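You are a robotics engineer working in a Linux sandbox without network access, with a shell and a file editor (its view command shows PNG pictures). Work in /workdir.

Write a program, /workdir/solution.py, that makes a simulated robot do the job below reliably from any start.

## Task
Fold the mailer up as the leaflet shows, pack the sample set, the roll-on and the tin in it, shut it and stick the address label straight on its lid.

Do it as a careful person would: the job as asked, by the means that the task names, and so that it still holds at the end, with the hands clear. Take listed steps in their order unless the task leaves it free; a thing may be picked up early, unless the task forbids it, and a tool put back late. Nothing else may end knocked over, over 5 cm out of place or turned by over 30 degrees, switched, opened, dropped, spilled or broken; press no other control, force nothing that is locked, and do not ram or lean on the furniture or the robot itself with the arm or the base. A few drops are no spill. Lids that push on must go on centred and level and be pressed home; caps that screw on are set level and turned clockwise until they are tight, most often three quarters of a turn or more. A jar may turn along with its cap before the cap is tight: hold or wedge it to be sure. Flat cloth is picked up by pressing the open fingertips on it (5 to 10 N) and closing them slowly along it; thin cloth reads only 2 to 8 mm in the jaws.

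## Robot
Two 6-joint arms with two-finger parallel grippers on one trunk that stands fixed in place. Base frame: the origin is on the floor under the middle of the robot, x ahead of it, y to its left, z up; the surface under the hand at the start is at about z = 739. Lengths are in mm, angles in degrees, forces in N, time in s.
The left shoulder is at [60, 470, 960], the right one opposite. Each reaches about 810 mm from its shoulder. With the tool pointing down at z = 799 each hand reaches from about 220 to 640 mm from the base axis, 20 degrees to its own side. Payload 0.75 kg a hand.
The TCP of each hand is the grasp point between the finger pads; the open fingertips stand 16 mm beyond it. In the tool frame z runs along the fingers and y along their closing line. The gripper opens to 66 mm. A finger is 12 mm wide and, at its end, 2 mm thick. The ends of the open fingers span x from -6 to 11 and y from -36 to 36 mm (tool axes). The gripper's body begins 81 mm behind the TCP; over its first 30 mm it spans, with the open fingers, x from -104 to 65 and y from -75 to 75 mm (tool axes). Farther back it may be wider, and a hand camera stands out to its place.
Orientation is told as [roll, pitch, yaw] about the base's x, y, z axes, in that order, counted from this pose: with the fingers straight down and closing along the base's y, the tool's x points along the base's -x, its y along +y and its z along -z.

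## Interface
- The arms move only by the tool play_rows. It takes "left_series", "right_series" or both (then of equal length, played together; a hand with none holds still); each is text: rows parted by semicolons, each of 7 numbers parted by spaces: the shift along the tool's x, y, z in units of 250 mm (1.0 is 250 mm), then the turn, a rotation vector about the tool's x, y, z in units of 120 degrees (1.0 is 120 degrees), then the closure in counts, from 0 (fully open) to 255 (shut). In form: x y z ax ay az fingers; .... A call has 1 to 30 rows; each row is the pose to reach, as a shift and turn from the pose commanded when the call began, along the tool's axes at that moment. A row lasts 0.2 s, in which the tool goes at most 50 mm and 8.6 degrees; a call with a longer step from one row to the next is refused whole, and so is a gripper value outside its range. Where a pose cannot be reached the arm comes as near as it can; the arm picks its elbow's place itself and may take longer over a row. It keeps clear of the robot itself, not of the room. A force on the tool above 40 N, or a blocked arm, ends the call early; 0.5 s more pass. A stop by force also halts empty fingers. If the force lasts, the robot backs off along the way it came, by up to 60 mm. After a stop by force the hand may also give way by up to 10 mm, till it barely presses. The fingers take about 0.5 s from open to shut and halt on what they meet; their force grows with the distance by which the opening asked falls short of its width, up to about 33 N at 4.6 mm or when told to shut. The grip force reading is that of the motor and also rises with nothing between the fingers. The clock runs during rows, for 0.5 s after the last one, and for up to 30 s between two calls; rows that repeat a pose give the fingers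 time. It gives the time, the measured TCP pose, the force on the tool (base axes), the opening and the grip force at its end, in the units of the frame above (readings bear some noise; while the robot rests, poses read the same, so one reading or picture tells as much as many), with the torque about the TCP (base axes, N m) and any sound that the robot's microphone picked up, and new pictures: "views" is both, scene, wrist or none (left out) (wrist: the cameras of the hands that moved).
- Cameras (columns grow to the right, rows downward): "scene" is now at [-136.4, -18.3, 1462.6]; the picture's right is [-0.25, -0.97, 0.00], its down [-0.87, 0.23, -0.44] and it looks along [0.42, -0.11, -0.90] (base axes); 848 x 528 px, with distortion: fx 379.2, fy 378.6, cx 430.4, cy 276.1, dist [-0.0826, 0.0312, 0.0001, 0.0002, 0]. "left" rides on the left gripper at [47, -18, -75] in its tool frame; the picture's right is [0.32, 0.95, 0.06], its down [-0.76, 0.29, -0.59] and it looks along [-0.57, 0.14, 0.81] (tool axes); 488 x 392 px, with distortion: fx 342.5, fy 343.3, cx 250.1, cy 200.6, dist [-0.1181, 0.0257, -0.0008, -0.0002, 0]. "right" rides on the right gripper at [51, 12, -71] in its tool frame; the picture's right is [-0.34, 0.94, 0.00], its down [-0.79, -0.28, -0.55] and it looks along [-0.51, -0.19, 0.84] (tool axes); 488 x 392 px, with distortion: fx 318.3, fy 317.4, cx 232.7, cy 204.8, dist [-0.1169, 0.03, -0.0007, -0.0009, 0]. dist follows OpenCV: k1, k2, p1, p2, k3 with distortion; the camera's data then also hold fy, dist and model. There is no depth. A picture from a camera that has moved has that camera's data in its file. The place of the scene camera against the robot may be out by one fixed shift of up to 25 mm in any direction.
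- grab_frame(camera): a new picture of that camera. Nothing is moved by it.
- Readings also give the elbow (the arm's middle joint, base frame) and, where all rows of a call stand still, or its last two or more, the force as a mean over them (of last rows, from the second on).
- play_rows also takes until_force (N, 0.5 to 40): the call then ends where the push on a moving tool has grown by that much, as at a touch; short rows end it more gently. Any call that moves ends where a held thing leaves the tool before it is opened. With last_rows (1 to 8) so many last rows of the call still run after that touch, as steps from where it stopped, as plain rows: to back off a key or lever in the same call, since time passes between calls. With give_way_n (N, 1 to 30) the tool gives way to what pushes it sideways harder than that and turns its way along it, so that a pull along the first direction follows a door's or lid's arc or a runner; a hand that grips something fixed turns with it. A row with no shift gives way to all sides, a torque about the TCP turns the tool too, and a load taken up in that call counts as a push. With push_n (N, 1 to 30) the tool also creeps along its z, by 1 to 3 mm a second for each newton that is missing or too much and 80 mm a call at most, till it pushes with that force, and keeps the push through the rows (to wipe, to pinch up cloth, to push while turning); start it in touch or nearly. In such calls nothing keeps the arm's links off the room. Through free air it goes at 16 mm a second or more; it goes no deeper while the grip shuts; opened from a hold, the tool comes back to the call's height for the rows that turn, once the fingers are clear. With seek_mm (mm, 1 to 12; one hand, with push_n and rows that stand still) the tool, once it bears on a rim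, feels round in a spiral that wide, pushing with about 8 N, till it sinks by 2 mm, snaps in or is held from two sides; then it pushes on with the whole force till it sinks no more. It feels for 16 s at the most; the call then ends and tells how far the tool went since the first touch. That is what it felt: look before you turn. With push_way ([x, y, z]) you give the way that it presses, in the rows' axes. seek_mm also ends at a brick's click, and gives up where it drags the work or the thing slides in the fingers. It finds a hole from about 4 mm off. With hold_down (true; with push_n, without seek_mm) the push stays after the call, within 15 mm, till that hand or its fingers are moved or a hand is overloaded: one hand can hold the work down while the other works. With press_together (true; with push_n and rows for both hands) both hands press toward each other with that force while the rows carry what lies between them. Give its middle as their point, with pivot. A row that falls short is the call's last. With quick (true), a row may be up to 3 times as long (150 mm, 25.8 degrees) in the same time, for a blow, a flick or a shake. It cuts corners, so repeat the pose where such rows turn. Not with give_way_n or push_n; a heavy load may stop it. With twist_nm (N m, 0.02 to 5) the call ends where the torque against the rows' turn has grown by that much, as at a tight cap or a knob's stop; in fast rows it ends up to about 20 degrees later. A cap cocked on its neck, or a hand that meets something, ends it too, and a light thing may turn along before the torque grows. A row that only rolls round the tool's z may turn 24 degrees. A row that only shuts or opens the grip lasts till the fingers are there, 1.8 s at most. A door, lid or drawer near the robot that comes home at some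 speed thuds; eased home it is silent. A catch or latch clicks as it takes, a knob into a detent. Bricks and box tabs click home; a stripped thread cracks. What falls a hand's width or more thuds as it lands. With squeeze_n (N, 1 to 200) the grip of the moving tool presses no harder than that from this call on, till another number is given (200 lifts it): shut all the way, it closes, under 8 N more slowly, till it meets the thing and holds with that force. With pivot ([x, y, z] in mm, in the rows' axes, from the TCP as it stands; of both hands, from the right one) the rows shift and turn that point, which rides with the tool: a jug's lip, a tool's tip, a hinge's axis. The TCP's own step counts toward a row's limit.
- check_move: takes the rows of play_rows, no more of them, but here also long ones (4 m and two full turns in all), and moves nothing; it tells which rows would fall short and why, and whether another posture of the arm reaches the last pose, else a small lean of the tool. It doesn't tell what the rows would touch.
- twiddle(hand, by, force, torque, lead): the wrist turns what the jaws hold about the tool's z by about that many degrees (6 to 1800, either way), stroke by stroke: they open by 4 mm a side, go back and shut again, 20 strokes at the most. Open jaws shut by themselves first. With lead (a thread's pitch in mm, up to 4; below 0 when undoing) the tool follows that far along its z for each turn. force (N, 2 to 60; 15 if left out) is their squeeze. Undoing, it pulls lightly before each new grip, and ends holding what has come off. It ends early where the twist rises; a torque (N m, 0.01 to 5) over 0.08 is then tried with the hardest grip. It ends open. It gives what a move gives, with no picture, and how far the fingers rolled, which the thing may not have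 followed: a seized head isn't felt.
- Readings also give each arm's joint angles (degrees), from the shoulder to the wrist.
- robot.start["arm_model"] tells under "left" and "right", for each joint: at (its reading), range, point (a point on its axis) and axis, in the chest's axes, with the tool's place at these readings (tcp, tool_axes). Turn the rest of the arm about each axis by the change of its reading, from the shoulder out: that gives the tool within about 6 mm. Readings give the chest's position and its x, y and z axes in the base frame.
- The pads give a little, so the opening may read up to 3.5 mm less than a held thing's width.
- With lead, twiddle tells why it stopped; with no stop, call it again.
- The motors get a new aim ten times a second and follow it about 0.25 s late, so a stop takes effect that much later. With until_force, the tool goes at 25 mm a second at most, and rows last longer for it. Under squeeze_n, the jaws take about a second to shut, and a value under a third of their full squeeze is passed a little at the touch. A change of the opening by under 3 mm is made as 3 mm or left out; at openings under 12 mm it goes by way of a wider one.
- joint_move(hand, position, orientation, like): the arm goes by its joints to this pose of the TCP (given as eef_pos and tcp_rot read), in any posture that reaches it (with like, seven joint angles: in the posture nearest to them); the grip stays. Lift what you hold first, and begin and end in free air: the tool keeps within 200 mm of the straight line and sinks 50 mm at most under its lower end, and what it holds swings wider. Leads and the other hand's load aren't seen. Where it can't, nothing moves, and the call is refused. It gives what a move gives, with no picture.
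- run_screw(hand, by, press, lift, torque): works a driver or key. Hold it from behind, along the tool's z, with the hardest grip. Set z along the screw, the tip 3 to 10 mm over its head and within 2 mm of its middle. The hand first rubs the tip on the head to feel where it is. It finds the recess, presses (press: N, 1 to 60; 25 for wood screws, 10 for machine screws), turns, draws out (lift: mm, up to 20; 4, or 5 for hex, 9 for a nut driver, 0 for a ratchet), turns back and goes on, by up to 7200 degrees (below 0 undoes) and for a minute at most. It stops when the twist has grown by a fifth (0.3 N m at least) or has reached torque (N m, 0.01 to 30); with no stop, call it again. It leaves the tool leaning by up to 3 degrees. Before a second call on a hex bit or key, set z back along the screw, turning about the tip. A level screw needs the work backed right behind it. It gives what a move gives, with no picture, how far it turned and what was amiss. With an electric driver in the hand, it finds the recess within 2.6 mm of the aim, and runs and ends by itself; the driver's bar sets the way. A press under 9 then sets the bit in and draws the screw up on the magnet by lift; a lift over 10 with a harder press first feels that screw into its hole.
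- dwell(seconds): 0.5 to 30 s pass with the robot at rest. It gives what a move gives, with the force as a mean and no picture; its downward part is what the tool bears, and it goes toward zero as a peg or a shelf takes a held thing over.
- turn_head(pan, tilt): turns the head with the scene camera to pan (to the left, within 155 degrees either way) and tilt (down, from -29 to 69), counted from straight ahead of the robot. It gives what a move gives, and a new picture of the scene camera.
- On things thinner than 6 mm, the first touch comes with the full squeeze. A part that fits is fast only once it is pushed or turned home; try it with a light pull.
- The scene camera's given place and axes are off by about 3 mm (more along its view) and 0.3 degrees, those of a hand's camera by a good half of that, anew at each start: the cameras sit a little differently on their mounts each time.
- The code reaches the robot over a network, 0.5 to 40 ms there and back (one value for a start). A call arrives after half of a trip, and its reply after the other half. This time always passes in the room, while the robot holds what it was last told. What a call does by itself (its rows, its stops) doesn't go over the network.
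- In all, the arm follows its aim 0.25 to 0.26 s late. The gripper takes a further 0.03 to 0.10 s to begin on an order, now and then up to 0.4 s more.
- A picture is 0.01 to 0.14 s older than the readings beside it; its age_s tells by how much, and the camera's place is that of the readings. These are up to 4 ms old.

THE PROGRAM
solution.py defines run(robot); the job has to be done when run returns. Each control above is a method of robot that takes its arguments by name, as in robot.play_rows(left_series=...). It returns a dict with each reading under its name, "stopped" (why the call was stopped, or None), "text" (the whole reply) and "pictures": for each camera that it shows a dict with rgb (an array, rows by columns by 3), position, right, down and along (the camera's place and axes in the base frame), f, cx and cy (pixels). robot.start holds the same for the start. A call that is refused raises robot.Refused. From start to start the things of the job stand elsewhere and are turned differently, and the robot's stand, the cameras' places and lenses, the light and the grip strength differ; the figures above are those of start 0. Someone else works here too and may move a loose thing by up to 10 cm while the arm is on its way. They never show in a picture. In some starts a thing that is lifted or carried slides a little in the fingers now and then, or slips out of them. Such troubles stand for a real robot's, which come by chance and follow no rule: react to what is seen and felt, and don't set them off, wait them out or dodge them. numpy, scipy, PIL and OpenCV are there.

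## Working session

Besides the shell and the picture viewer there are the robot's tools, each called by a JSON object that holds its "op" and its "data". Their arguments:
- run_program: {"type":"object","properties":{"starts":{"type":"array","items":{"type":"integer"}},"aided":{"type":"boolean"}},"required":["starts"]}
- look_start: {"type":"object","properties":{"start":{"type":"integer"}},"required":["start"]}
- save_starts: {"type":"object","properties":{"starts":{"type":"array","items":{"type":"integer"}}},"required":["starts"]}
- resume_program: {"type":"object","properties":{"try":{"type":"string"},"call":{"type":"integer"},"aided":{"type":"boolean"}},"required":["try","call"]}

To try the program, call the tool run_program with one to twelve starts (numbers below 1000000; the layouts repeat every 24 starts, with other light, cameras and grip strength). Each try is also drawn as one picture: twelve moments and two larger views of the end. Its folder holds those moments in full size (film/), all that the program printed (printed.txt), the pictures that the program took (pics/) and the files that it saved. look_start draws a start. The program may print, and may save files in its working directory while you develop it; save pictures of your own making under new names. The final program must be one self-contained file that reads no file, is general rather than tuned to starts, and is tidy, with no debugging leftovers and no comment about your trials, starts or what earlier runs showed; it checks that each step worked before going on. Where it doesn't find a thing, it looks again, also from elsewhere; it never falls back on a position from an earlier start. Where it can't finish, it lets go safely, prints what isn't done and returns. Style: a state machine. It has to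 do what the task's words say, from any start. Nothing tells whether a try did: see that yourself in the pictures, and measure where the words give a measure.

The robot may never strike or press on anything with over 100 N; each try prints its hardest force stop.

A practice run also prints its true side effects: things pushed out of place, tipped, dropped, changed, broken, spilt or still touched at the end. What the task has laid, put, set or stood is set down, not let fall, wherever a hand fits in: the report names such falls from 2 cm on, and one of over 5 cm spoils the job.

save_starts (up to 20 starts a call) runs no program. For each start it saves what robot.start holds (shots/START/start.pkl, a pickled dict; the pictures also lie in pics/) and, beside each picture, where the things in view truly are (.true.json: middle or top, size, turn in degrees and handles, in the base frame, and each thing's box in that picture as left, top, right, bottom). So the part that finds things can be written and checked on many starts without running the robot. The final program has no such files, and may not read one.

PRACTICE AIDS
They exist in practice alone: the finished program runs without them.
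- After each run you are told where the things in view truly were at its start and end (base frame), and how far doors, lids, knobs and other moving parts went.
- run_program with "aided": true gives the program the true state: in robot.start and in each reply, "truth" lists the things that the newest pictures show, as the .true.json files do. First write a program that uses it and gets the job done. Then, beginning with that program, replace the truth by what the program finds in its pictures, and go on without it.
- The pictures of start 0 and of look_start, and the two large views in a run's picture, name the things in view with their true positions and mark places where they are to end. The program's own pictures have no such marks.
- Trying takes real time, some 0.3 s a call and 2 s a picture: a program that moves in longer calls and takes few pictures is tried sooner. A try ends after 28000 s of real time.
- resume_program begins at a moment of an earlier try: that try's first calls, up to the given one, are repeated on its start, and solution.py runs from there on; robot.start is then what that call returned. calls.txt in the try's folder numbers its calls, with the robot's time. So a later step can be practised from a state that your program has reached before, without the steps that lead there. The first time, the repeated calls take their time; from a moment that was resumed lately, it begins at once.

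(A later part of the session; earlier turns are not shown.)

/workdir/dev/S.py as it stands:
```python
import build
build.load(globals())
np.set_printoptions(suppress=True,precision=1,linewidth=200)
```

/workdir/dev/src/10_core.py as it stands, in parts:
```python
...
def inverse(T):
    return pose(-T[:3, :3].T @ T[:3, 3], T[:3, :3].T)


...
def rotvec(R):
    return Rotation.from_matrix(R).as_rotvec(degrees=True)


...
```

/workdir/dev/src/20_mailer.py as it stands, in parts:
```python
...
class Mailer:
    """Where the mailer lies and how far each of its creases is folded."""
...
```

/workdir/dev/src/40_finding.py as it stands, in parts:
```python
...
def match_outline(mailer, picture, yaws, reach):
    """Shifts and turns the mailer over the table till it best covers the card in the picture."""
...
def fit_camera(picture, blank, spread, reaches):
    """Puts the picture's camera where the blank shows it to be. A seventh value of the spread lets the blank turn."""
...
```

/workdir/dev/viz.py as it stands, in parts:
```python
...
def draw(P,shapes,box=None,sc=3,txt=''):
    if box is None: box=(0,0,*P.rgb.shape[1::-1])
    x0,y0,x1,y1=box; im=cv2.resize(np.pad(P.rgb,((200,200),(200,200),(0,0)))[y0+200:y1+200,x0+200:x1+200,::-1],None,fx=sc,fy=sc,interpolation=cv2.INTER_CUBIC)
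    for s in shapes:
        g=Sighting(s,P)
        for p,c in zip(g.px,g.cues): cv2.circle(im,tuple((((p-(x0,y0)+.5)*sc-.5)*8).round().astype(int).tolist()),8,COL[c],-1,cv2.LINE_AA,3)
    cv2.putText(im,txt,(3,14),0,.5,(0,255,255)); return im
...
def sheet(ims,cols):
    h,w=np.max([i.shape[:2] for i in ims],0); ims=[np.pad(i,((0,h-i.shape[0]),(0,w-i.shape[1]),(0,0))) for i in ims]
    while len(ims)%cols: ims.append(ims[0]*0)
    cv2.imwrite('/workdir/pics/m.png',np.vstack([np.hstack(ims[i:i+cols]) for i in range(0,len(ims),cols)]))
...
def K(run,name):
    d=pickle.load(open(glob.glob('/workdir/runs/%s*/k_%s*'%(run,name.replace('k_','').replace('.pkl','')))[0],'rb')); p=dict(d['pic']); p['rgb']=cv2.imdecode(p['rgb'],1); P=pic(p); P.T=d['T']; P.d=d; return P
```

{"op": "run_program", "data": {"starts": [1,3,4,5,6,8], "aided": true}}

```text
start 1: the program ran to its end; ended at 488 s after 295 calls; force stops 1, the hardest at 47 N; side effects: wj mailer lid is still touched; wj mailer left dust is still touched; picture: runs/058_start1/film.png
truly, at the start (base frame, mm): mailer middle [313.0, -30.0, 736.0], turned -92.0 degrees; sample set middle [516.0, 222.0, 742.0], turned 88.0 degrees; mailer inside top [317.0, -30.0, 737.0], turned -92.0 degrees; roll-on middle [388.0, 293.0, 743.0], turned -89.0 degrees; tin middle [230.0, 226.0, 742.0], turned -37.0 degrees; address label middle [429.0, -353.0, 809.0], turned -64.0 degrees; mailer front wall middle [219.0, -27.0, 736.0], turned to 0.0 degrees (shut 90.0, open 0.0); mailer right outer wall middle [308.0, -164.0, 736.0], turned to -0.0 degrees (shut 90.0, open 0.0); mailer right front ear middle [215.0, -148.0, 736.0], turned to -0.0 degrees (shut 90.0, open 0.0); mailer right wall top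 middle [307.0, -203.0, 736.0], turned to 0.0 degrees (shut 90.0, open 0.0); mailer back wall middle [407.0, -33.0, 736.0], turned to -0.0 degrees (shut 90.0, open 0.0); mailer right back ear middle [402.0, -155.0, 736.0], turned to 0.0 degrees (shut 90.0, open 0.0); mailer left inner wall middle [320.0, 181.0, 736.0], turned to 0.0 degrees (shut 90.0, open 0.0); mailer left wall top middle [319.0, 143.0, 736.0], turned to 0.0 degrees (shut 90.0, open 0.0); mailer right inner wall middle [305.0, -241.0, 736.0], turned to 0.0 degrees (shut 90.0, open 0.0); mailer left front ear middle [224.0, 94.0, 736.0], turned to -0.0 degrees (shut 90.0, open 0.0)
truly, at the end (base frame, mm): mailer middle [366.0, 191.0, 766.0], turned -54.0 degrees; mailer inside top [368.0, 192.0, 770.0], turned -54.0 degrees; roll-on middle [551.0, 184.0, 743.0], turned -54.0 degrees; tin middle [229.0, 225.0, 742.0], turned -36.0 degrees; address label middle [429.0, -353.0, 809.0], turned -64.0 degrees; mailer left lid wing middle [354.0, 321.0, 925.0], turned to -1.4 degrees (shut 90.0, open 0.0); mailer tuck flap middle [429.0, 234.0, 1013.0], turned to -0.0 degrees (shut 90.0, open 0.0); mailer lid middle [420.0, 228.0, 924.0], turned to 0.6 degrees (shut 90.0, open 0.0); mailer left back ear middle [335.0, 316.0, 832.0], turned to 14.8 degrees (shut 90.0, open 0.0); mailer back wall middle [411.0, 222.0, 832.0], turned to 51.9 degrees (shut 90.0, open 0.0); mailer left outer wall middle [288.0, 299.0, 767.0], turned to -0.3 degrees (shut 90.0, open 0.0); mailer right lid wing middle [487.0, 136.0, 924.0], turned to -0.4 degrees (shut 90.0, open 0.0); mailer left wall top middle [265.0, 331.0, 767.0], turned to 0.2 degrees (shut 90.0, open 0.0); label feeder middle [468.0, -335.0, 772.0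], turned -64.0 degrees; mailer left inner wall middle [243.0, 362.0, 767.0], turned to -0.2 degrees (shut 90.0, open 0.0); mailer right back ear middle [446.0, 129.0, 833.0], turned to 87.5 degrees (shut 90.0, open 0.0)
truly, parts that move: mailer front wall turns from 90 (shut) to 0 (open) degrees: 0 at the start, 0 to 148.2 on the way, 84.4 at the end; mailer right outer wall turns from 90 (shut) to 0 (open) degrees: -0 at the start, -0.1 to 91.1 on the way, 90.8 at the end; mailer right front ear turns from 90 (shut) to 0 (open) degrees: -0 at the start, -27.8 to 145.6 on the way, 96 at the end; mailer right wall top turns from 90 (shut) to 0 (open) degrees: 0 at the start, 0 to 30.9 on the way, 12.7 at the end; mailer back wall turns from 90 (shut) to 0 (open) degrees: -0 at the start, -0 to 91 on the way, 51.9 at the end; mailer right back ear turns from 90 (shut) to 0 (open) degrees: 0 at the start, 0 to 148 on the way, 87.5 at the end; mailer left inner wall turns from 90 (shut) to 0 (open) degrees: 0 at the start, -0.2 to 0 on the way, -0.2 at the end; mailer left wall top turns from 90 (shut) to 0 (open) degrees: 0 at the start, 0 to 0.5 on the way, 0.2 at the end

start 3: the program ran to its end; ended at 535 s after 318 calls; force stops 1, the hardest at 41 N; side effects: wj mailer left dust is still touched; picture: runs/058_start3/film.png
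truly, at the start (base frame, mm): mailer middle [299.0, -94.0, 739.0], turned -110.0 degrees; sample set middle [258.0, 148.0, 745.0], turned -150.0 degrees; mailer inside top [303.0, -95.0, 740.0], turned -110.0 degrees; roll-on middle [559.0, 128.0, 745.0], turned 41.0 degrees; tin middle [407.0, 166.0, 745.0], turned 37.0 degrees; address label middle [394.0, -421.0, 812.0], turned -113.0 degrees; mailer right back ear middle [345.0, -240.0, 739.0], turned to 0.0 degrees (shut 90.0, open 0.0); mailer back wall middle [388.0, -126.0, 739.0], turned to -0.0 degrees (shut 90.0, open 0.0); mailer right lid wing middle [437.0, -264.0, 739.0], turned to 0.0 degrees (shut 90.0, open 0.0); mailer right outer wall middle [253.0, -220.0, 739.0], turned to -0.0 degrees (shut 90.0, open 0.0); mailer right wall top middle [240.0, -257.0, 739.0], turned to 0.0 degrees (shut 90.0, open 0.0); mailer lid middle [475.0, -158.0, 739.0], turned to -0.0 degrees (shut 90.0, open 0.0); mailer right inner wall middle [227.0, -293.0, 739.0], turned to 0.0 degrees (shut 90.0, open 0.0); mailer left inner wall middle [371.0, 105.0, 739.0], turned to 0.0 degrees (shut 90.0, open 0.0); mailer left wall top middle [358.0, 69.0, 739.0], turned to 0.0 degrees (shut 90.0, open 0.0); mailer left outer wall middle [344.0, 32.0, 739.0], turned to -0.0 degrees (shut 90.0, open 0.0)
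truly, at the end (base frame, mm): mailer middle [384.0, 184.0, 773.0], turned -56.0 degrees; sample set middle [589.0, 202.0, 745.0], turned -90.0 degrees; mailer inside top [386.0, 186.0, 777.0], turned -56.0 degrees; roll-on middle [526.0, 186.0, 745.0], turned 90.0 degrees; tin middle [534.0, 91.0, 745.0], turned 62.0 degrees; address label middle [394.0, -421.0, 812.0], turned -113.0 degrees; mailer left lid wing middle [365.0, 308.0, 936.0], turned to -1.1 degrees (shut 90.0, open 0.0); mailer lid middle [428.0, 214.0, 936.0], turned to 0.8 degrees (shut 90.0, open 0.0); mailer left back ear middle [353.0, 308.0, 842.0], turned to 14.8 degrees (shut 90.0, open 0.0); mailer tuck flap middle [430.0, 215.0, 1026.0], turned to -0.0 degrees (shut 90.0, open 0.0); mailer back wall middle [425.0, 212.0, 844.0], turned to 51.1 degrees (shut 90.0, open 0.0); mailer left outer wall middle [310.0, 296.0, 773.0], turned to -0.4 degrees (shut 90.0, open 0.0); mailer left wall top middle [288.0, 328.0, 773.0], turned to 0.4 degrees (shut 90.0, open 0.0); mailer left inner wall middle [267.0, 360.0, 773.0], turned to -0.0 degrees (shut 90.0, open 0.0); mailer right lid wing middle [491.0, 119.0, 936.0], turned to 0.8 degrees (shut 90.0, open 0.0); mailer left front ear middle [255.0, 244.0, 760.0], turned to -10.1 degrees (shut 90.0, open 0.0)
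truly, parts that move: mailer right back ear turns from 90 (shut) to 0 (open) degrees: 0 at the start, 0 to 145.9 on the way, 102.5 at the end; mailer back wall turns from 90 (shut) to 0 (open) degrees: -0 at the start, -0 to 90.8 on the way, 51.1 at the end; mailer right lid wing turns from 90 (shut) to 0 (open) degrees: 0 at the start, 0 to 1.6 on the way, 0.8 at the end; mailer right outer wall turns from 90 (shut) to 0 (open) degrees: -0 at the start, -0.1 to 90.7 on the way, 90.7 at the end; mailer right wall top turns from 90 (shut) to 0 (open) degrees: 0 at the start, 0 to 27.4 on the way, 25.5 at the end; mailer lid turns from 90 (shut) to 0 (open) degrees: -0 at the start, -0.9 to 0.8 on the way, 0.8 at the end; mailer right inner wall turns from 90 (shut) to 0 (open) degrees: 0 at the start, 0 to 12.7 on the way, 1.2 at the end; mailer left inner wall turns from 90 (shut) to 0 (open) degrees: 0 at the start, 0 to 0 on the way, -0 at the end

start 4: the program ran to its end; ended at 1042 s after 567 calls; force stops 0; side effects: none; picture: runs/058_start4/film.png
truly, at the start (base frame, mm): mailer middle [293.0, -57.0, 733.0], turned -77.0 degrees; sample set middle [572.0, 235.0, 739.0], turned 12.0 degrees; mailer inside top [297.0, -56.0, 734.0], turned -77.0 degrees; roll-on middle [450.0, 205.0, 739.0], turned -68.0 degrees; tin middle [287.0, 223.0, 739.0], turned -86.0 degrees; address label middle [467.0, -390.0, 807.0], turned -63.0 degrees; mailer right back ear middle [410.0, -155.0, 733.0], turned to 0.0 degrees (shut 90.0, open 0.0); mailer right outer wall middle [322.0, -187.0, 733.0], turned to -0.0 degrees (shut 90.0, open 0.0); mailer right wall top middle [331.0, -225.0, 733.0], turned to 0.0 degrees (shut 90.0, open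 0.0); mailer right inner wall middle [339.0, -263.0, 733.0], turned to 0.0 degrees (shut 90.0, open 0.0); mailer right lid wing middle [501.0, -127.0, 733.0], turned to 0.0 degrees (shut 90.0, open 0.0); mailer back wall middle [386.0, -36.0, 733.0], turned to -0.0 degrees (shut 90.0, open 0.0); mailer right front ear middle [229.0, -195.0, 733.0], turned to -0.0 degrees (shut 90.0, open 0.0); mailer lid middle [476.0, -16.0, 733.0], turned to -0.0 degrees (shut 90.0, open 0.0); mailer left back ear middle [358.0, 82.0, 733.0], turned to 0.0 degrees (shut 90.0, open 0.0); mailer front wall middle [201.0, -77.0, 733.0], turned to 0.0 degrees (shut 90.0, open 0.0)
truly, at the end (base frame, mm): address label middle [403.0, -15.0, 804.0], turned -87.0 degrees; mailer left wall top middle [390.0, 98.0, 804.0], turned to 82.3 degrees (shut 90.0, open 0.0); mailer right wall top middle [404.0, -92.0, 804.0], turned to 90.3 degrees (shut 90.0, open 0.0); label feeder middle [506.0, -371.0, 769.0], turned -63.0 degrees; mailer left outer wall middle [390.0, 101.0, 769.0], turned to 89.7 degrees (shut 90.0, open 0.0); mailer right outer wall middle [404.0, -96.0, 769.0], turned to 89.6 degrees (shut 90.0, open 0.0); mailer left inner wall middle [391.0, 94.0, 770.0], turned to 97.0 degrees (shut 90.0, open 0.0); mailer left lid wing middle [393.0, 88.0, 775.0], turned to 93.7 degrees (shut 90.0, open 0.0); mailer right inner wall middle [404.0, -88.0, 769.0], turned to 89.1 degrees (shut 90.0, open 0.0); mailer lid middle [398.0, 3.0, 802.0], turned to 91.5 degrees (shut 90.0, open 0.0); mailer front wall middle [338.0, -1.0, 768.0], turned to 89.4 degrees (shut 90.0, open 0.0); mailer tuck flap middle [341.0, -1.0, 767.0], turned to 88.1 degrees (shut 90.0, open 0.0); mailer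 back wall middle [455.0, 7.0, 769.0], turned to 90.8 degrees (shut 90.0, open 0.0); face cloth middle [340.0, -669.0, 758.0], its own corners [[316.0, -609.0, 736.0], [370.0, -710.0, 739.0], [399.0, -776.0, 736.0], [381.0, -626.0, 768.0]], 23% lying open
truly, parts that move: mailer right back ear turns from 90 (shut) to 0 (open) degrees: 0 at the start, 0 to 145.6 on the way, 90 at the end; mailer right outer wall turns from 90 (shut) to 0 (open) degrees: -0 at the start, -0.1 to 90.5 on the way, 89.6 at the end; mailer right wall top turns from 90 (shut) to 0 (open) degrees: 0 at the start, 0 to 100.1 on the way, 90.3 at the end; mailer right inner wall turns from 90 (shut) to 0 (open) degrees: 0 at the start, 0 to 109.2 on the way, 89.1 at the end; mailer right lid wing turns from 90 (shut) to 0 (open) degrees: 0 at the start, -0.5 to 156.2 on the way, 92.6 at the end; mailer back wall turns from 90 (shut) to 0 (open) degrees: -0 at the start, -0 to 91.1 on the way, 90.8 at the end; mailer right front ear turns from 90 (shut) to 0 (open) degrees: -0 at the start, -21.9 to 144.8 on the way, 89.5 at the end; mailer lid turns from 90 (shut) to 0 (open) degrees: -0 at the start, -0.9 to 91.5 on the way, 91.5 at the end

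start 5: the program ran to its end; ended at 514 s after 309 calls; force stops 1, the hardest at 44 N; side effects: wj mailer left inner is still touched; picture: runs/058_start5/film.png
truly, at the start (base frame, mm): mailer middle [307.0, 11.0, 747.0], turned -60.0 degrees; sample set middle [546.0, 281.0, 753.0], turned 144.0 degrees; mailer inside top [311.0, 13.0, 748.0], turned -60.0 degrees; roll-on middle [366.0, 305.0, 753.0], turned 157.0 degrees; tin middle [291.0, 273.0, 754.0], turned -108.0 degrees; address label middle [414.0, -347.0, 820.0], turned -95.0 degrees; mailer left lid wing middle [413.0, 202.0, 747.0], turned to 0.0 degrees (shut 90.0, open 0.0); mailer left back ear middle [328.0, 162.0, 747.0], turned to 0.0 degrees (shut 90.0, open 0.0); mailer front wall middle [226.0, -36.0, 747.0], turned to 0.0 degrees (shut 90.0, open 0.0); mailer right front ear middle [287.0, -141.0, 747.0], turned to -0.0 degrees (shut 90.0, open 0.0); mailer right outer wall middle [374.0, -106.0, 747.0], turned to -0.0 degrees (shut 90.0, open 0.0); mailer lid middle [470.0, 104.0, 747.0], turned to -0.0 degrees (shut 90.0, open 0.0); mailer tuck flap middle [547.0, 148.0, 747.0], turned to -0.0 degrees (shut 90.0, open 0.0); mailer left inner wall middle [202.0, 194.0, 747.0], turned to 0.0 degrees (shut 90.0, open 0.0); mailer left wall top middle [221.0, 160.0, 747.0], turned to 0.0 degrees (shut 90.0, open 0.0); mailer right wall top middle [394.0, -139.0, 747.0], turned to 0.0 degrees (shut 90.0, open 0.0)
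truly, at the end (base frame, mm): mailer middle [372.0, 95.0, 783.0], turned -46.0 degrees; sample set middle [503.0, 313.0, 753.0], turned 88.0 degrees; tin middle [256.0, 305.0, 754.0], turned -98.0 degrees; address label middle [414.0, -347.0, 820.0], turned -95.0 degrees; mailer left lid wing middle [418.0, 299.0, 770.0], turned to -0.6 degrees (shut 90.0, open 0.0); mailer left front ear middle [263.0, 155.0, 852.0], turned to -11.9 degrees (shut 90.0, open 0.0); mailer left back ear middle [345.0, 238.0, 764.0], turned to 15.9 degrees (shut 90.0, open 0.0); mailer left wall top middle [253.0, 220.0, 791.0], turned to 0.8 degrees (shut 90.0, open 0.0); mailer left inner wall middle [228.0, 248.0, 794.0], turned to 0.5 degrees (shut 90.0, open 0.0); label feeder middle [457.0, -351.0, 783.0], turned -95.0 degrees; mailer left outer wall middle [279.0, 191.0, 788.0], turned to 3.5 degrees (shut 90.0, open 0.0); mailer lid middle [497.0, 218.0, 767.0], turned to 0.4 degrees (shut 90.0, open 0.0); mailer front wall middle [351.0, 72.0, 847.0], turned to 84.7 degrees (shut 90.0, open 0.0); mailer tuck flap middle [560.0, 279.0, 781.0], turned to 1.0 degrees (shut 90.0, open 0.0); mailer back wall middle [431.0, 154.0, 754.0], turned to 42.9 degrees (shut 90.0, open 0.0); mailer right front ear middle [434.0, 19.0, 830.0], turned to 86.0 degrees (shut 90.0, open 0.0)
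truly, parts that move: mailer left lid wing turns from 90 (shut) to 0 (open) degrees: 0 at the start, -0.6 to 6 on the way, -0.6 at the end; mailer left back ear turns from 90 (shut) to 0 (open) degrees: 0 at the start, 0 to 50.1 on the way, 15.9 at the end; mailer front wall turns from 90 (shut) to 0 (open) degrees: 0 at the start, 0 to 147.8 on the way, 84.7 at the end; mailer right front ear turns from 90 (shut) to 0 (open) degrees: -0 at the start, -27.4 to 145.5 on the way, 86 at the end; mailer right outer wall turns from 90 (shut) to 0 (open) degrees: -0 at the start, -0 to 91.2 on the way, 90.8 at the end; mailer lid turns from 90 (shut) to 0 (open) degrees: -0 at the start, -0.8 to 5.9 on the way, 0.4 at the end; mailer tuck flap turns from 90 (shut) to 0 (open) degrees: -0 at the start, -0 to 1.6 on the way, 1 at the end; mailer left inner wall turns from 90 (shut) to 0 (open) degrees: 0 at the start, 0 to 0.5 on the way, 0.5 at the end

start 6: the program ran to its end; ended at 246 s after 169 calls; force stops 0; side effects: none; picture: runs/058_start6/film.png
truly, at the start (base frame, mm): mailer middle [319.0, -123.0, 739.0], turned -93.0 degrees; sample set middle [458.0, 139.0, 745.0], turned 5.0 degrees; mailer inside top [323.0, -123.0, 740.0], turned -93.0 degrees; roll-on middle [575.0, 141.0, 745.0], turned -42.0 degrees; tin middle [327.0, 273.0, 745.0], turned 152.0 degrees; address label middle [470.0, -358.0, 813.0], turned -128.0 degrees; mailer left inner wall middle [331.0, 88.0, 739.0], turned to 0.0 degrees (shut 90.0, open 0.0); mailer right back ear middle [405.0, -249.0, 739.0], turned to 0.0 degrees (shut 90.0, open 0.0); mailer right outer wall middle [311.0, -256.0, 739.0], turned to -0.0 degrees (shut 90.0, open 0.0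); mailer left wall top middle [329.0, 50.0, 739.0], turned to 0.0 degrees (shut 90.0, open 0.0); mailer back wall middle [413.0, -128.0, 739.0], turned to -0.0 degrees (shut 90.0, open 0.0); mailer right wall top middle [309.0, -295.0, 739.0], turned to 0.0 degrees (shut 90.0, open 0.0); mailer right inner wall middle [307.0, -333.0, 739.0], turned to 0.0 degrees (shut 90.0, open 0.0); mailer left outer wall middle [326.0, 11.0, 739.0], turned to -0.0 degrees (shut 90.0, open 0.0); mailer right lid wing middle [500.0, -246.0, 739.0], turned to 0.0 degrees (shut 90.0, open 0.0); mailer right front ear middle [219.0, -239.0, 739.0], turned to -0.0 degrees (shut 90.0, open 0.0)
truly, at the end (base frame, mm): mailer middle [319.0, -123.0, 739.0], turned -93.0 degrees; sample set middle [458.0, 139.0, 745.0], turned 5.0 degrees; mailer inside top [323.0, -123.0, 740.0], turned -93.0 degrees; roll-on middle [575.0, 141.0, 745.0], turned -42.0 degrees; tin middle [327.0, 273.0, 745.0], turned 152.0 degrees; address label middle [531.0, -346.0, 812.0], turned -136.0 degrees; mailer right inner wall middle [307.0, -333.0, 739.0], turned to 0.0 degrees (shut 90.0, open 0.0); mailer right wall top middle [309.0, -295.0, 739.0], turned to 0.0 degrees (shut 90.0, open 0.0); mailer right outer wall middle [311.0, -256.0, 739.0], turned to -0.0 degrees (shut 90.0, open 0.0); mailer right back ear middle [405.0, -249.0, 739.0], turned to 0.0 degrees (shut 90.0, open 0.0); mailer left inner wall middle [331.0, 88.0, 739.0], turned to 0.0 degrees (shut 90.0, open 0.0); mailer left wall top middle [329.0, 50.0, 739.0], turned to 0.0 degrees (shut 90.0, open 0.0); mailer right front ear middle [219.0, -239.0, 739.0], turned to -0.0 degrees (shut 90.0, open 0.0); label feeder middle [560.0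, -377.0, 775.0], turned -136.0 degrees; mailer right lid wing middle [500.0, -246.0, 739.0], turned to 0.0 degrees (shut 90.0, open 0.0); mailer left outer wall middle [326.0, 11.0, 739.0], turned to -0.0 degrees (shut 90.0, open 0.0)
truly, parts that move: mailer left inner wall turns from 90 (shut) to 0 (open) degrees: 0 at the start, 0 to 0 on the way, 0 at the end; mailer right back ear turns from 90 (shut) to 0 (open) degrees: 0 at the start, 0 to 0 on the way, 0 at the end; mailer right outer wall turns from 90 (shut) to 0 (open) degrees: -0 at the start, -0 to -0 on the way, -0 at the end; mailer left wall top turns from 90 (shut) to 0 (open) degrees: 0 at the start, 0 to 0 on the way, 0 at the end; mailer back wall turns from 90 (shut) to 0 (open) degrees: -0 at the start, -0 to -0 on the way, -0 at the end; mailer right wall top turns from 90 (shut) to 0 (open) degrees: 0 at the start, 0 to 0 on the way, 0 at the end; mailer right inner wall turns from 90 (shut) to 0 (open) degrees: 0 at the start, 0 to 0 on the way, 0 at the end; mailer left outer wall turns from 90 (shut) to 0 (open) degrees: -0 at the start, -0 to -0 on the way, -0 at the end

start 8: the program ran to its end; ended at 516 s after 310 calls; force stops 1, the hardest at 45 N; side effects: wj mailer left dust is still touched; picture: runs/058_start8/film.png
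truly, at the start (base frame, mm): mailer middle [284.0, -26.0, 748.0], turned -94.0 degrees; sample set middle [412.0, 245.0, 755.0], turned 113.0 degrees; mailer inside top [288.0, -26.0, 750.0], turned -94.0 degrees; roll-on middle [555.0, 265.0, 755.0], turned -30.0 degrees; tin middle [284.0, 275.0, 755.0], turned 27.0 degrees; address label middle [416.0, -389.0, 822.0], turned -81.0 degrees; mailer right back ear middle [367.0, -154.0, 748.0], turned to 0.0 degrees (shut 90.0, open 0.0); mailer back wall middle [378.0, -33.0, 748.0], turned to -0.0 degrees (shut 90.0, open 0.0); mailer right outer wall middle [274.0, -160.0, 748.0], turned to -0.0 degrees (shut 90.0, open 0.0); mailer right wall top middle [271.0, -198.0, 748.0], turned to 0.0 degrees (shut 90.0, open 0.0); mailer right lid wing middle [462.0, -153.0, 748.0], turned to 0.0 degrees (shut 90.0, open 0.0); mailer left wall top middle [297.0, 146.0, 748.0], turned to 0.0 degrees (shut 90.0, open 0.0); mailer left inner wall middle [300.0, 185.0, 748.0], turned to 0.0 degrees (shut 90.0, open 0.0); mailer left outer wall middle [294.0, 108.0, 748.0], turned to -0.0 degrees (shut 90.0, open 0.0); mailer lid middle [471.0, -40.0, 748.0], turned to -0.0 degrees (shut 90.0, open 0.0); mailer right inner wall middle [268.0, -236.0, 748.0], turned to 0.0 degrees (shut 90.0, open 0.0)
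truly, at the end (base frame, mm): mailer middle [374.0, 177.0, 783.0], turned -53.0 degrees; mailer inside top [376.0, 178.0, 786.0], turned -53.0 degrees; roll-on middle [555.0, 265.0, 755.0], turned -30.0 degrees; tin middle [535.0, 192.0, 755.0], turned 72.0 degrees; address label middle [416.0, -389.0, 822.0], turned -81.0 degrees; mailer left lid wing middle [364.0, 302.0, 946.0], turned to -1.2 degrees (shut 90.0, open 0.0); mailer lid middle [432.0, 211.0, 940.0], turned to 1.1 degrees (shut 90.0, open 0.0); mailer left back ear middle [342.0, 299.0, 854.0], turned to 16.7 degrees (shut 90.0, open 0.0); mailer tuck flap middle [443.0, 214.0, 1029.0], turned to -0.0 degrees (shut 90.0, open 0.0); mailer back wall middle [420.0, 208.0, 848.0], turned to 51.3 degrees (shut 90.0, open 0.0); mailer left outer wall middle [293.0, 284.0, 789.0], turned to 0.0 degrees (shut 90.0, open 0.0); mailer left wall top middle [270.0, 315.0, 791.0], turned to 0.4 degrees (shut 90.0, open 0.0); mailer left inner wall middle [247.0, 345.0, 794.0], turned to 0.0 degrees (shut 90.0, open 0.0); mailer right lid wing middle [500.0, 120.0, 935.0], turned to 1.2 degrees (shut 90.0, open 0.0); mailer left front ear middle [241.0, 228.0, 783.0], turned to -11.6 degrees (shut 90.0, open 0.0); label feeder middle [459.0, -383.0, 784.0], turned -81.0 degrees
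truly, parts that move: mailer right back ear turns from 90 (shut) to 0 (open) degrees: 0 at the start, 0 to 147.1 on the way, 101.5 at the end; mailer back wall turns from 90 (shut) to 0 (open) degrees: -0 at the start, -0 to 90.4 on the way, 51.3 at the end; mailer right outer wall turns from 90 (shut) to 0 (open) degrees: -0 at the start, -0.1 to 91.2 on the way, 90.7 at the end; mailer right wall top turns from 90 (shut) to 0 (open) degrees: 0 at the start, 0 to 27.8 on the way, 24.3 at the end; mailer right lid wing turns from 90 (shut) to 0 (open) degrees: 0 at the start, -0.5 to 1.6 on the way, 1.2 at the end; mailer left wall top turns from 90 (shut) to 0 (open) degrees: 0 at the start, 0 to 0.4 on the way, 0.4 at the end; mailer left inner wall turns from 90 (shut) to 0 (open) degrees: 0 at the start, 0 to 0 on the way, 0 at the end; mailer left outer wall turns from 90 (shut) to 0 (open) degrees: -0 at the start, -0.2 to 3 on the way, 0 at the end
```

```bash
cd /workdir/runs; for d in 058_*; do echo == $d; grep -a -o '^## [0-9]* [0-9]*s [A-Z_]*\|[A-Z_]\{4,\}: .*\|letting go.*\|Traceback.*\|[A-Za-z]*Error.*' $d/out.txt | sed 's/^## //; s/ [0-9]*s / /' | cut -c1-120 | tr '\n' '|'; echo; done
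```

```text
== 058_start1
0 MEASURE|83 SURVEY|88 LAY_OUT|102 LAY_OUT|116 LAY_OUT|123 LAY_OUT|123 START_BACK_WALL|160 MOVE_UP|176 START_FRONT_WALL|197 FOLD_FRONT_WALL|215 FOLD_RIGHT_EARS|259 ROLL_RIGHT_SIDE|ROLL_RIGHT_SIDE: the move was stopped: stopped in row 8 (right hand): the force on the tool passed its limit at 47 N (th|285 ROLL_RIGHT_SIDE|ROLL_RIGHT_SIDE: the mailer is no longer as it was|
== 058_start3
0 MEASURE|85 SURVEY|90 LAY_OUT|111 LAY_OUT|125 LAY_OUT|139 LAY_OUT|146 LAY_OUT|146 START_BACK_WALL|183 MOVE_UP|199 START_FRONT_WALL|220 FOLD_FRONT_WALL|238 FOLD_RIGHT_EARS|282 ROLL_RIGHT_SIDE|ROLL_RIGHT_SIDE: the move was stopped: stopped in row 8 (right hand): the force on the tool passed its limit at 41 N (th|308 ROLL_RIGHT_SIDE|ROLL_RIGHT_SIDE: the mailer is no longer as it was|
== 058_start4
0 MEASURE|83 SURVEY|88 LAY_OUT|102 LAY_OUT|116 LAY_OUT|123 LAY_OUT|123 START_BACK_WALL|160 MOVE_UP|176 START_FRONT_WALL|197 FOLD_FRONT_WALL|215 FOLD_RIGHT_EARS|259 ROLL_RIGHT_SIDE|292 FOLD_LEFT_EARS|327 ROLL_LEFT_SIDE|363 PACK|382 PACK|400 PACK|424 FOLD_LID_FLAPS|494 SHUT|SHUT: the lid stands at 83 degrees|515 SHUT|532 PEEL_LABEL|544 STICK_LABEL|
== 058_start5
0 MEASURE|83 SURVEY|88 LAY_OUT|102 LAY_OUT|116 LAY_OUT|130 LAY_OUT|137 LAY_OUT|137 START_BACK_WALL|174 MOVE_UP|190 START_FRONT_WALL|211 FOLD_FRONT_WALL|229 FOLD_RIGHT_EARS|273 ROLL_RIGHT_SIDE|ROLL_RIGHT_SIDE: the move was stopped: stopped in row 8 (right hand): the force on the tool passed its limit at 44 N (th|299 ROLL_RIGHT_SIDE|ROLL_RIGHT_SIDE: the mailer is no longer as it was|
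== 058_start6
0 MEASURE|MEASURE: the right camera's views of the blank do not agree|86 MEASURE|MEASURE: the right camera's views of the blank do not agree|
== 058_start8
0 MEASURE|83 SURVEY|88 LAY_OUT|102 LAY_OUT|116 LAY_OUT|123 LAY_OUT|123 START_BACK_WALL|160 MOVE_UP|176 START_FRONT_WALL|197 FOLD_FRONT_WALL|215 FOLD_RIGHT_EARS|FOLD_RIGHT_EARS: the right back ear stands at 13 degrees|248 FOLD_RIGHT_EARS|274 ROLL_RIGHT_SIDE|ROLL_RIGHT_SIDE: the move was stopped: stopped in row 8 (right hand): the force on the tool passed its limit at 45 N (th|300 ROLL_RIGHT_SIDE|ROLL_RIGHT_SIDE: the mailer is no longer as it was|
```

View /workdir/runs/058_start4/film.png

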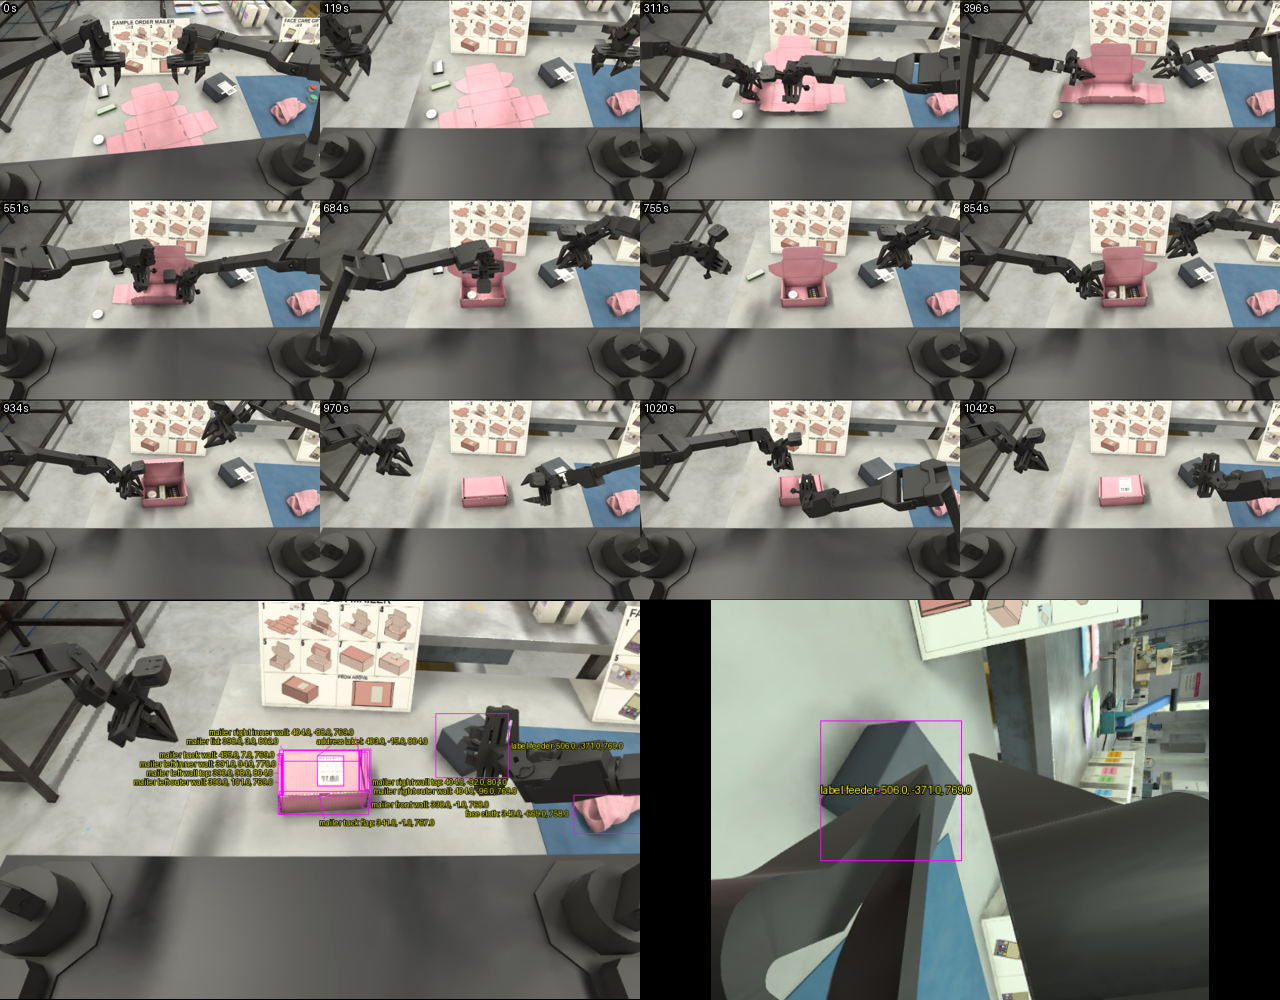

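```bash
cd /workdir/dev; ./show 058_start1 264 286 170; ./show 058_start4 265 278 150
```

```text
# 264 raise_side:339 (403 64 y2)  ERR 1,0,0 
  265 432s raise_side:341  [R lag -1,-2,0 F 1,0,3 o66]
  266 434s raise_side:342 (402 65 y2 t3) bw:90 low:2 [L lag 1,-1,0 F -4,1,8 o2]
  267 435s raise_side:343 (404 68 y2 t2) lbe:7 row:4 rwt:3 riw:2 [R lag 1,-5,-1 F 4,0,-3 o66]
  268 436s raise_side:344 (404 68 y2) low:1 row:8 rwt:4 riw:4 [L lag 3,5,0 F 2,2,3 o2]
  269 439s raise_side:345 row:81 rwt:5 rfe:88 [R lag 1,-3,0 F -4,-6,2 o66]
  270 441s raise_side:346 
  271 444s raise_side:347 rwt:1 riw:1 [R lag 2,0,5 F 0,0,-4 o66]
# 274 raise_side:349 (404 68 y2) row:81 riw:1 ERR 1,-1,-1 
  275 449s roll_side:360 row:40 [R lag 1,0,0 F -3,-1,4 o0]
  276 454s roll_side:361 (397 74 y-2) low:0 lbe:12 row:90 rfe:92 rbe:97 [R lag 7,-10,-12 F 4,-11,22 o53]
  277 462s roll_side:362 
  278 465s roll_side:363 (397 75 y-3 t3) bw:91 low:1 lbe:14 llw:1 rfe:90 rbe:90 [R lag -8,-9,-18 F -2,-6,-8 o22]
  279 468s drag:108 (385 -8 y-3 t3) bw:90 low:2 lbe:11 [L lag 8,6,0 F -4,10,11 o2] [R lag 0,-14,-14 F 5,1,-5 o23]
  280 468s keep_hold:440 bw:89 lbe:12 [L lag 1,0,0 F -2,2,12 o2]
  281 471s roll_side:368 (393 -0 y-2) bw:88 low:0 llw:2 row:91 rwt:31 riw:13 rfe:95 rbe:103 [R lag 3,-13,-7 F -8,-15,8 o8]
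# 282 roll_side:370 (393 -0 y-2) lbe:12 rwt:31 riw:13 rfe:95 rbe:103 ERR 0,-1,0 rwt+59 riw+77 rbe-13
  283 474s latch_side:379 (415 28 y-3) bw:87 lbe:15 llw:5 rwt:27 riw:7 rfe:100 rbe:118 STOPPED stopped in row 8 (right hand): the force on the tool passed its limit at 47
#! recover
  284 475s release:87 (420 30 y-2) llw:3 rwt:25 riw:5 rfe:96 rbe:103 [R lag 6,-7,1 F -3,-6,4 o53]
  285 478s release:89 (428 17 y5) fw:84 bw:89 lid:1 lbe:8 llw:1 [R lag -5,6,-1 F 5,3,-1 o53]
## 285 478s ROLL_RIGHT_SIDE 
  286 479s raise_side:339 (429 17 y5) q 23,-7,121,-156,-53,14
  265 440s raise_side:341  [R lag 1,-2,-3 F 2,1,2 o66]
  266 441s raise_side:342 (400 44 y1 t3) bw:90 low:2 [L lag 1,0,-1 F 0,-2,7 o2]
  267 443s raise_side:343 (402 47 y1 t2) row:4 rwt:3 riw:3 [R lag 4,-6,-2 F 4,0,-2 o66]
  268 444s raise_side:344 (402 47 y1) low:1 lbe:8 row:8 rwt:4 riw:4 [L lag 4,5,0 F 3,2,4 o2]
  269 446s raise_side:345 low:0 row:82 rwt:6 riw:5 rfe:88 [R lag 1,-1,1 F -4,-6,1 o66]
  270 449s raise_side:346 rwt:5 riw:4
  271 452s raise_side:347 rwt:1 riw:1 [R lag 0,1,3 F 0,0,-3 o66]
# 274 raise_side:349 (402 47 y1) row:82 riw:1 ERR 0,-1,0 riw+44
  275 457s roll_side:360 row:41 [R lag 0,-2,-1 F -4,-2,2 o0]
  276 462s roll_side:361 (398 51 y-2) lbe:11 row:90 rwt:80 riw:2 rfe:92 rbe:97 [R lag 10,-2,1 F 5,-4,21 o56]
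  277 471s roll_side:362 rwt:92 rbe:90
  278 474s roll_side:363 rbe:94 [R lag 10,-3,10 F -3,-8,7 o23]
```

```bash
cd /workdir/dev; grep -a -v '^  [0-9]' ../runs/058_start6/out.txt | cut -c1-150; ./show 058_start8 226 247 160; ./show 058_start4 424 570 150 | grep -a -v 'q [-0-9]*,\|^  [0-9]* [0-9]*s [a-z_:0-9]*  *\(\[.*\)\?$' | sed 's/ \[[LR] lag.*//'
```

```text
## 0 0s MEASURE 
# sights left 10
# sights right 3MEASURE: the right camera's views of the blank do not agree
#! recover
## 86 128s MEASURE 
# sights left 10
# sights right 2MEASURE: the right camera's views of the blank do not agree
#! recover
  226 353s hold_back_wall:263  [L lag -2,-1,-1 F -5,2,2 o49]
  227 356s hold_back_wall:264 (400 43 y2) bw:90 lbe:6 [L lag -1,3,0 F -4,6,4 o2]
  228 357s keep_hold:440 lbe:7 [L lag 1,0,0 F 4,-4,10 o2]
  229 358s release:87  [R lag 2,4,6 F 3,4,-2 o0]
  230 361s release:89  [R lag 0,-1,0 F 4,4,0 o0]
  231 363s drag:108 (398 42 y1) lbe:6 [L lag 1,-1,0 F -5,3,9 o2]
  232 363s slide_held:133 bw:89 lbe:7 [L lag 1,0,0 F 1,-1,10 o2]
# 233 slide_held:135 (398 42 y1) lbe:7 ERR 0,0,0 lbe-7
  234 368s roll_in:285  q 13,11,108,-126,-84,109
  235 370s roll_in:285  [R lag 0,0,0 F -8,-3,2 o0]
# 238 roll_in:285 (398 42 y1) rbe:0 ERR 0,0,0 
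  239 373s roll_in:286  [R lag -2,2,-2 F 1,0,2 o0]
  240 379s roll_in:287 (388 50 y-6) bw:87 low:1 lbe:16 llw:2 rbe:15 [R lag 9,-9,-3 F -5,-9,3 o20]
  241 387s roll_in:288 rbe:16
  242 389s roll_in:289 (387 49 y-5) lid:1 low:0 lbe:15 llw:1 rbe:13 [R lag 1,-2,0 F 5,2,-4 o58]
# 245 roll_in:289 (387 49 y-5) lbe:15 rbe:13 ERR 0,1,0 lbe-8
  246 393s roll_in:289 (388 49 y-5) fw:86 lbe:14 [R lag 0,-1,-1 F 5,2,-2 o58]FOLD_RIGHT_EARS: the right back ear stands at 13 degrees
#! recover
  247 394s release:87  [R lag -2,-1,1 F -3,0,-2 o66]
## 424 783s FOLD_LID_FLAPS 
  427 788s touch_down:100 rwt:84 riw:95
  429 791s twist:308 rwt:86 riw:93
# 432 twist:308 (380 -8 y2) llw:1 ERR 0,-1,1 
  433 800s twist:309 (379 -8 y3) llw:133 rwt:89 riw:91 samp(384,-56,10 y9 t0) roll(385,-2,10 y-177 t0) tin(378,47,10 y108 t0)
  435 812s twist:313 llw:79 riw:90 roll(385,-2,10 y-178 t0)
# 438 twist:313 (379 -8 y3) llw:79 ERR 0,-1,0 
# 444 roll_in:285 (379 -8 y3) llw:79 ERR 0,0,0 
  446 827s roll_in:287 llw:160 rwt:90 riw:89 samp(384,-56,12 y9 t0)
  447 836s roll_in:288 llw:159
  448 838s roll_in:289 bw:90 llw:94 samp(384,-56,10 y9 t0)
# 451 roll_in:289 (379 -8 y3) llw:94 ERR 0,0,0 
  456 848s release:87 samp(384,-56,12 y9 t0)
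# 462 twist:308 (379 -8 y3) rlw:-0 ERR 0,0,0 
  463 862s twist:309 (378 -9 y2) rlw:134 samp(383,-57,12 y8 t0) roll(384,-3,10 y-178 t0) tin(378,46,10 y107 t0)
  465 873s twist:313 lid:-1 rlw:79
# 468 twist:313 (378 -9 y2) rlw:79 ERR 0,-1,1 
# 474 roll_in:285 (378 -9 y2) rlw:79 ERR 0,-1,0 
  476 889s roll_in:287 (379 -8 y3) lid:0 rlw:156 samp(384,-57,12 y9 t0) roll(385,-3,10 y-178 t0) tin(378,46,10 y108 t0)
  477 897s roll_in:288 samp(384,-56,12 y9 t0) roll(385,-2,10 y-177 t0)
  478 899s roll_in:289 rlw:93
# 481 roll_in:289 (379 -8 y3) rlw:93 ERR 0,-1,0 
# 487 twist:308 (379 -8 y3) tf:0 ERR 0,-1,0 
  488 914s twist:309 (380 -8 y4) lid:2 tf:99 samp(386,-56,12 y10 t0) roll(386,-2,10 y-177 t0) tin(379,47,10 y108 t0)
  490 925s twist:313 (381 -8 y4) bw:89 lid:1 tf:58 tin(379,47,10 y109 t0)
# 493 twist:313 (381 -8 y4) tf:58 ERR 0,0,0 
## 494 929s SHUT 
# 499 shut_lid:419 (381 -8 y4)  ERR 0,0,0 
  501 942s shut_lid:421 lid:67 tf:105 samp(386,-56,10 y10 t0)
  502 944s shut_lid:422 fw:89 lid:82 tf:96 llw:99 tin(379,47,10 y108 t1)
  503 952s shut_lid:423 lid:83 llw:101 tin(380,45,10 y109 t1)
  504 954s shut_lid:425 llw:94 samp(386,-56,12 y10 t0) tin(379,45,10 y109 t0)
# 507 shut_lid:425 (381 -8 y4) lid:83 tf:96 ERR 0,0,0 
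  508 958s shut_lid:425 bw:91
  509 959s release:87 (381 -10 y4) samp(387,-58,10 y10 t0)
# 511 shut:185 (381 -10 y4)  ERR 0,0,0 SHUT: the lid stands at 83 degrees
#! recover
## 515 966s SHUT 
# 520 shut_lid:419 (381 -10 y4)  ERR 0,0,0 
  521 972s shut_lid:420 (388 5 y4) lid:92 tf:88 samp(395,-43,10 y10 t0)
  522 978s shut_lid:421 (389 5 y4)
  525 990s shut_lid:425 (388 4 y4) lid:91 samp(394,-44,10 y10 t0)
# 528 shut_lid:425 (388 4 y4) lid:91 ERR 0,0,0 
# 532 shut:185 (388 4 y4)  ERR 0,0,0 
## 532 996s PEEL_LABEL 
  540 1007s peel:216 addr(458,-389,80 y-63 t0)
  541 1009s peel:218 addr(438,-399,86 y-63 t15)
  542 1010s peel:219 addr(429,-405,130 y-63 t30)
## 544 1012s STICK_LABEL 
  546 1015s stick:226 addr(428,-405,130 y-63 t30)
  547 1018s stick:229 addr(397,-15,96 y-86 t35)
# 550 stick:230 (388 4 y4)  ERR -1,0,0 
  553 1023s stick:232 addr(395,-14,78 y-87 t5)
  554 1026s dab:245 lid:92 addr(395,-14,78 y-87 t3)
  555 1027s stick:234 addr(394,-14,74 y-87 t2)
  556 1028s stick:236 addr(393,-14,72 y-87 t2)
  559 1034s dab:245 addr(393,-15,72 y-87 t2)
  562 1038s stick:241 addr(393,-14,72 y-87 t2)
# 565 stick:241 (388 4 y4) lid:92 ERR -1,0,0 
```

```bash
cd /workdir/dev; cat > t22.py <<'E'
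from viz import *
import os
ims=[]
for f in sorted(glob.glob('../runs/058_start6/k_*_right.pkl'))[:10]:
    P=K('058_start6',os.path.basename(f)); M=Mailer(*P.d['mailer']); T0=P.T
    P.T = M.place @ inverse(match_outline(M, P, range(-8, 9, 4), 48).place) @ P.T; T1=P.T
    for reaches in ((20, 14, 10, 6), (5, 4, 3)): fit = fit_camera(P, M, [20, 20, 20, 4, 4, 4], reaches)
    print(f[-15:],(T1-T0)[:3,3].round(),(P.T-T0)[:3,3].round(),rotvec(T0[:3,:3].T@P.T[:3,:3]).round(1),round(fit.support,2),P.d['truth']['address label']['centre'])
    ims.append(draw(P,[M],sc=.6,txt='%.2f'%fit.support))
sheet(ims,5)
E
python3 t22.py
```

```text
k_048_right.pkl [ -3. -33.   0.] [ 23. -49. -15.] [ 6.4  4.  -1.8] 0.39 [470.0, -358.0, 813.0]
k_051_right.pkl [ 25. -16.   0.] [10.  4. -5.] [-4.3 -0.5 -4.8] 0.86 [470.0, -358.0, 813.0]
k_054_right.pkl [-26. -20.   0.] [  9. -12.  -3.] [ 8.3 -1.4 -0.9] 0.35 [470.0, -358.0, 813.0]
k_057_right.pkl [-16. -48.   0.] [  3.  -2. -25.] [3.2 0.6 0.3] 0.27 [518.0, -350.0, 813.0]
k_060_right.pkl [-20. -48.   0.] [-2.  4. -4.] [5.5 3.5 0.8] 0.73 [518.0, -350.0, 812.0]
k_063_right.pkl [ 27. -27.   0.] [ 28. -13. -17.] [1.7 4.9 1.5] 0.17 [518.0, -350.0, 812.0]
k_066_right.pkl [ 30. -27.   0.] [10.  3.  3.] [ 3.8 -1.1 -5.4] 0.7 [518.0, -350.0, 812.0]
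k_069_right.pkl [-66. -48.   0.] [-45. -32.  -7.] [-0.9 -5.3  6. ] 0.07 [518.0, -350.0, 812.0]
k_072_right.pkl [  9. -28.   0.] [ -7. -26. -20.] [ 2.4 -1.1 -4.7] 0.35 [518.0, -350.0, 812.0]
k_075_right.pkl [  8. -36.   0.] [-24. -23.   7.] [ 4.   3.  -2.9] 0.28 [518.0, -350.0, 812.0]
```

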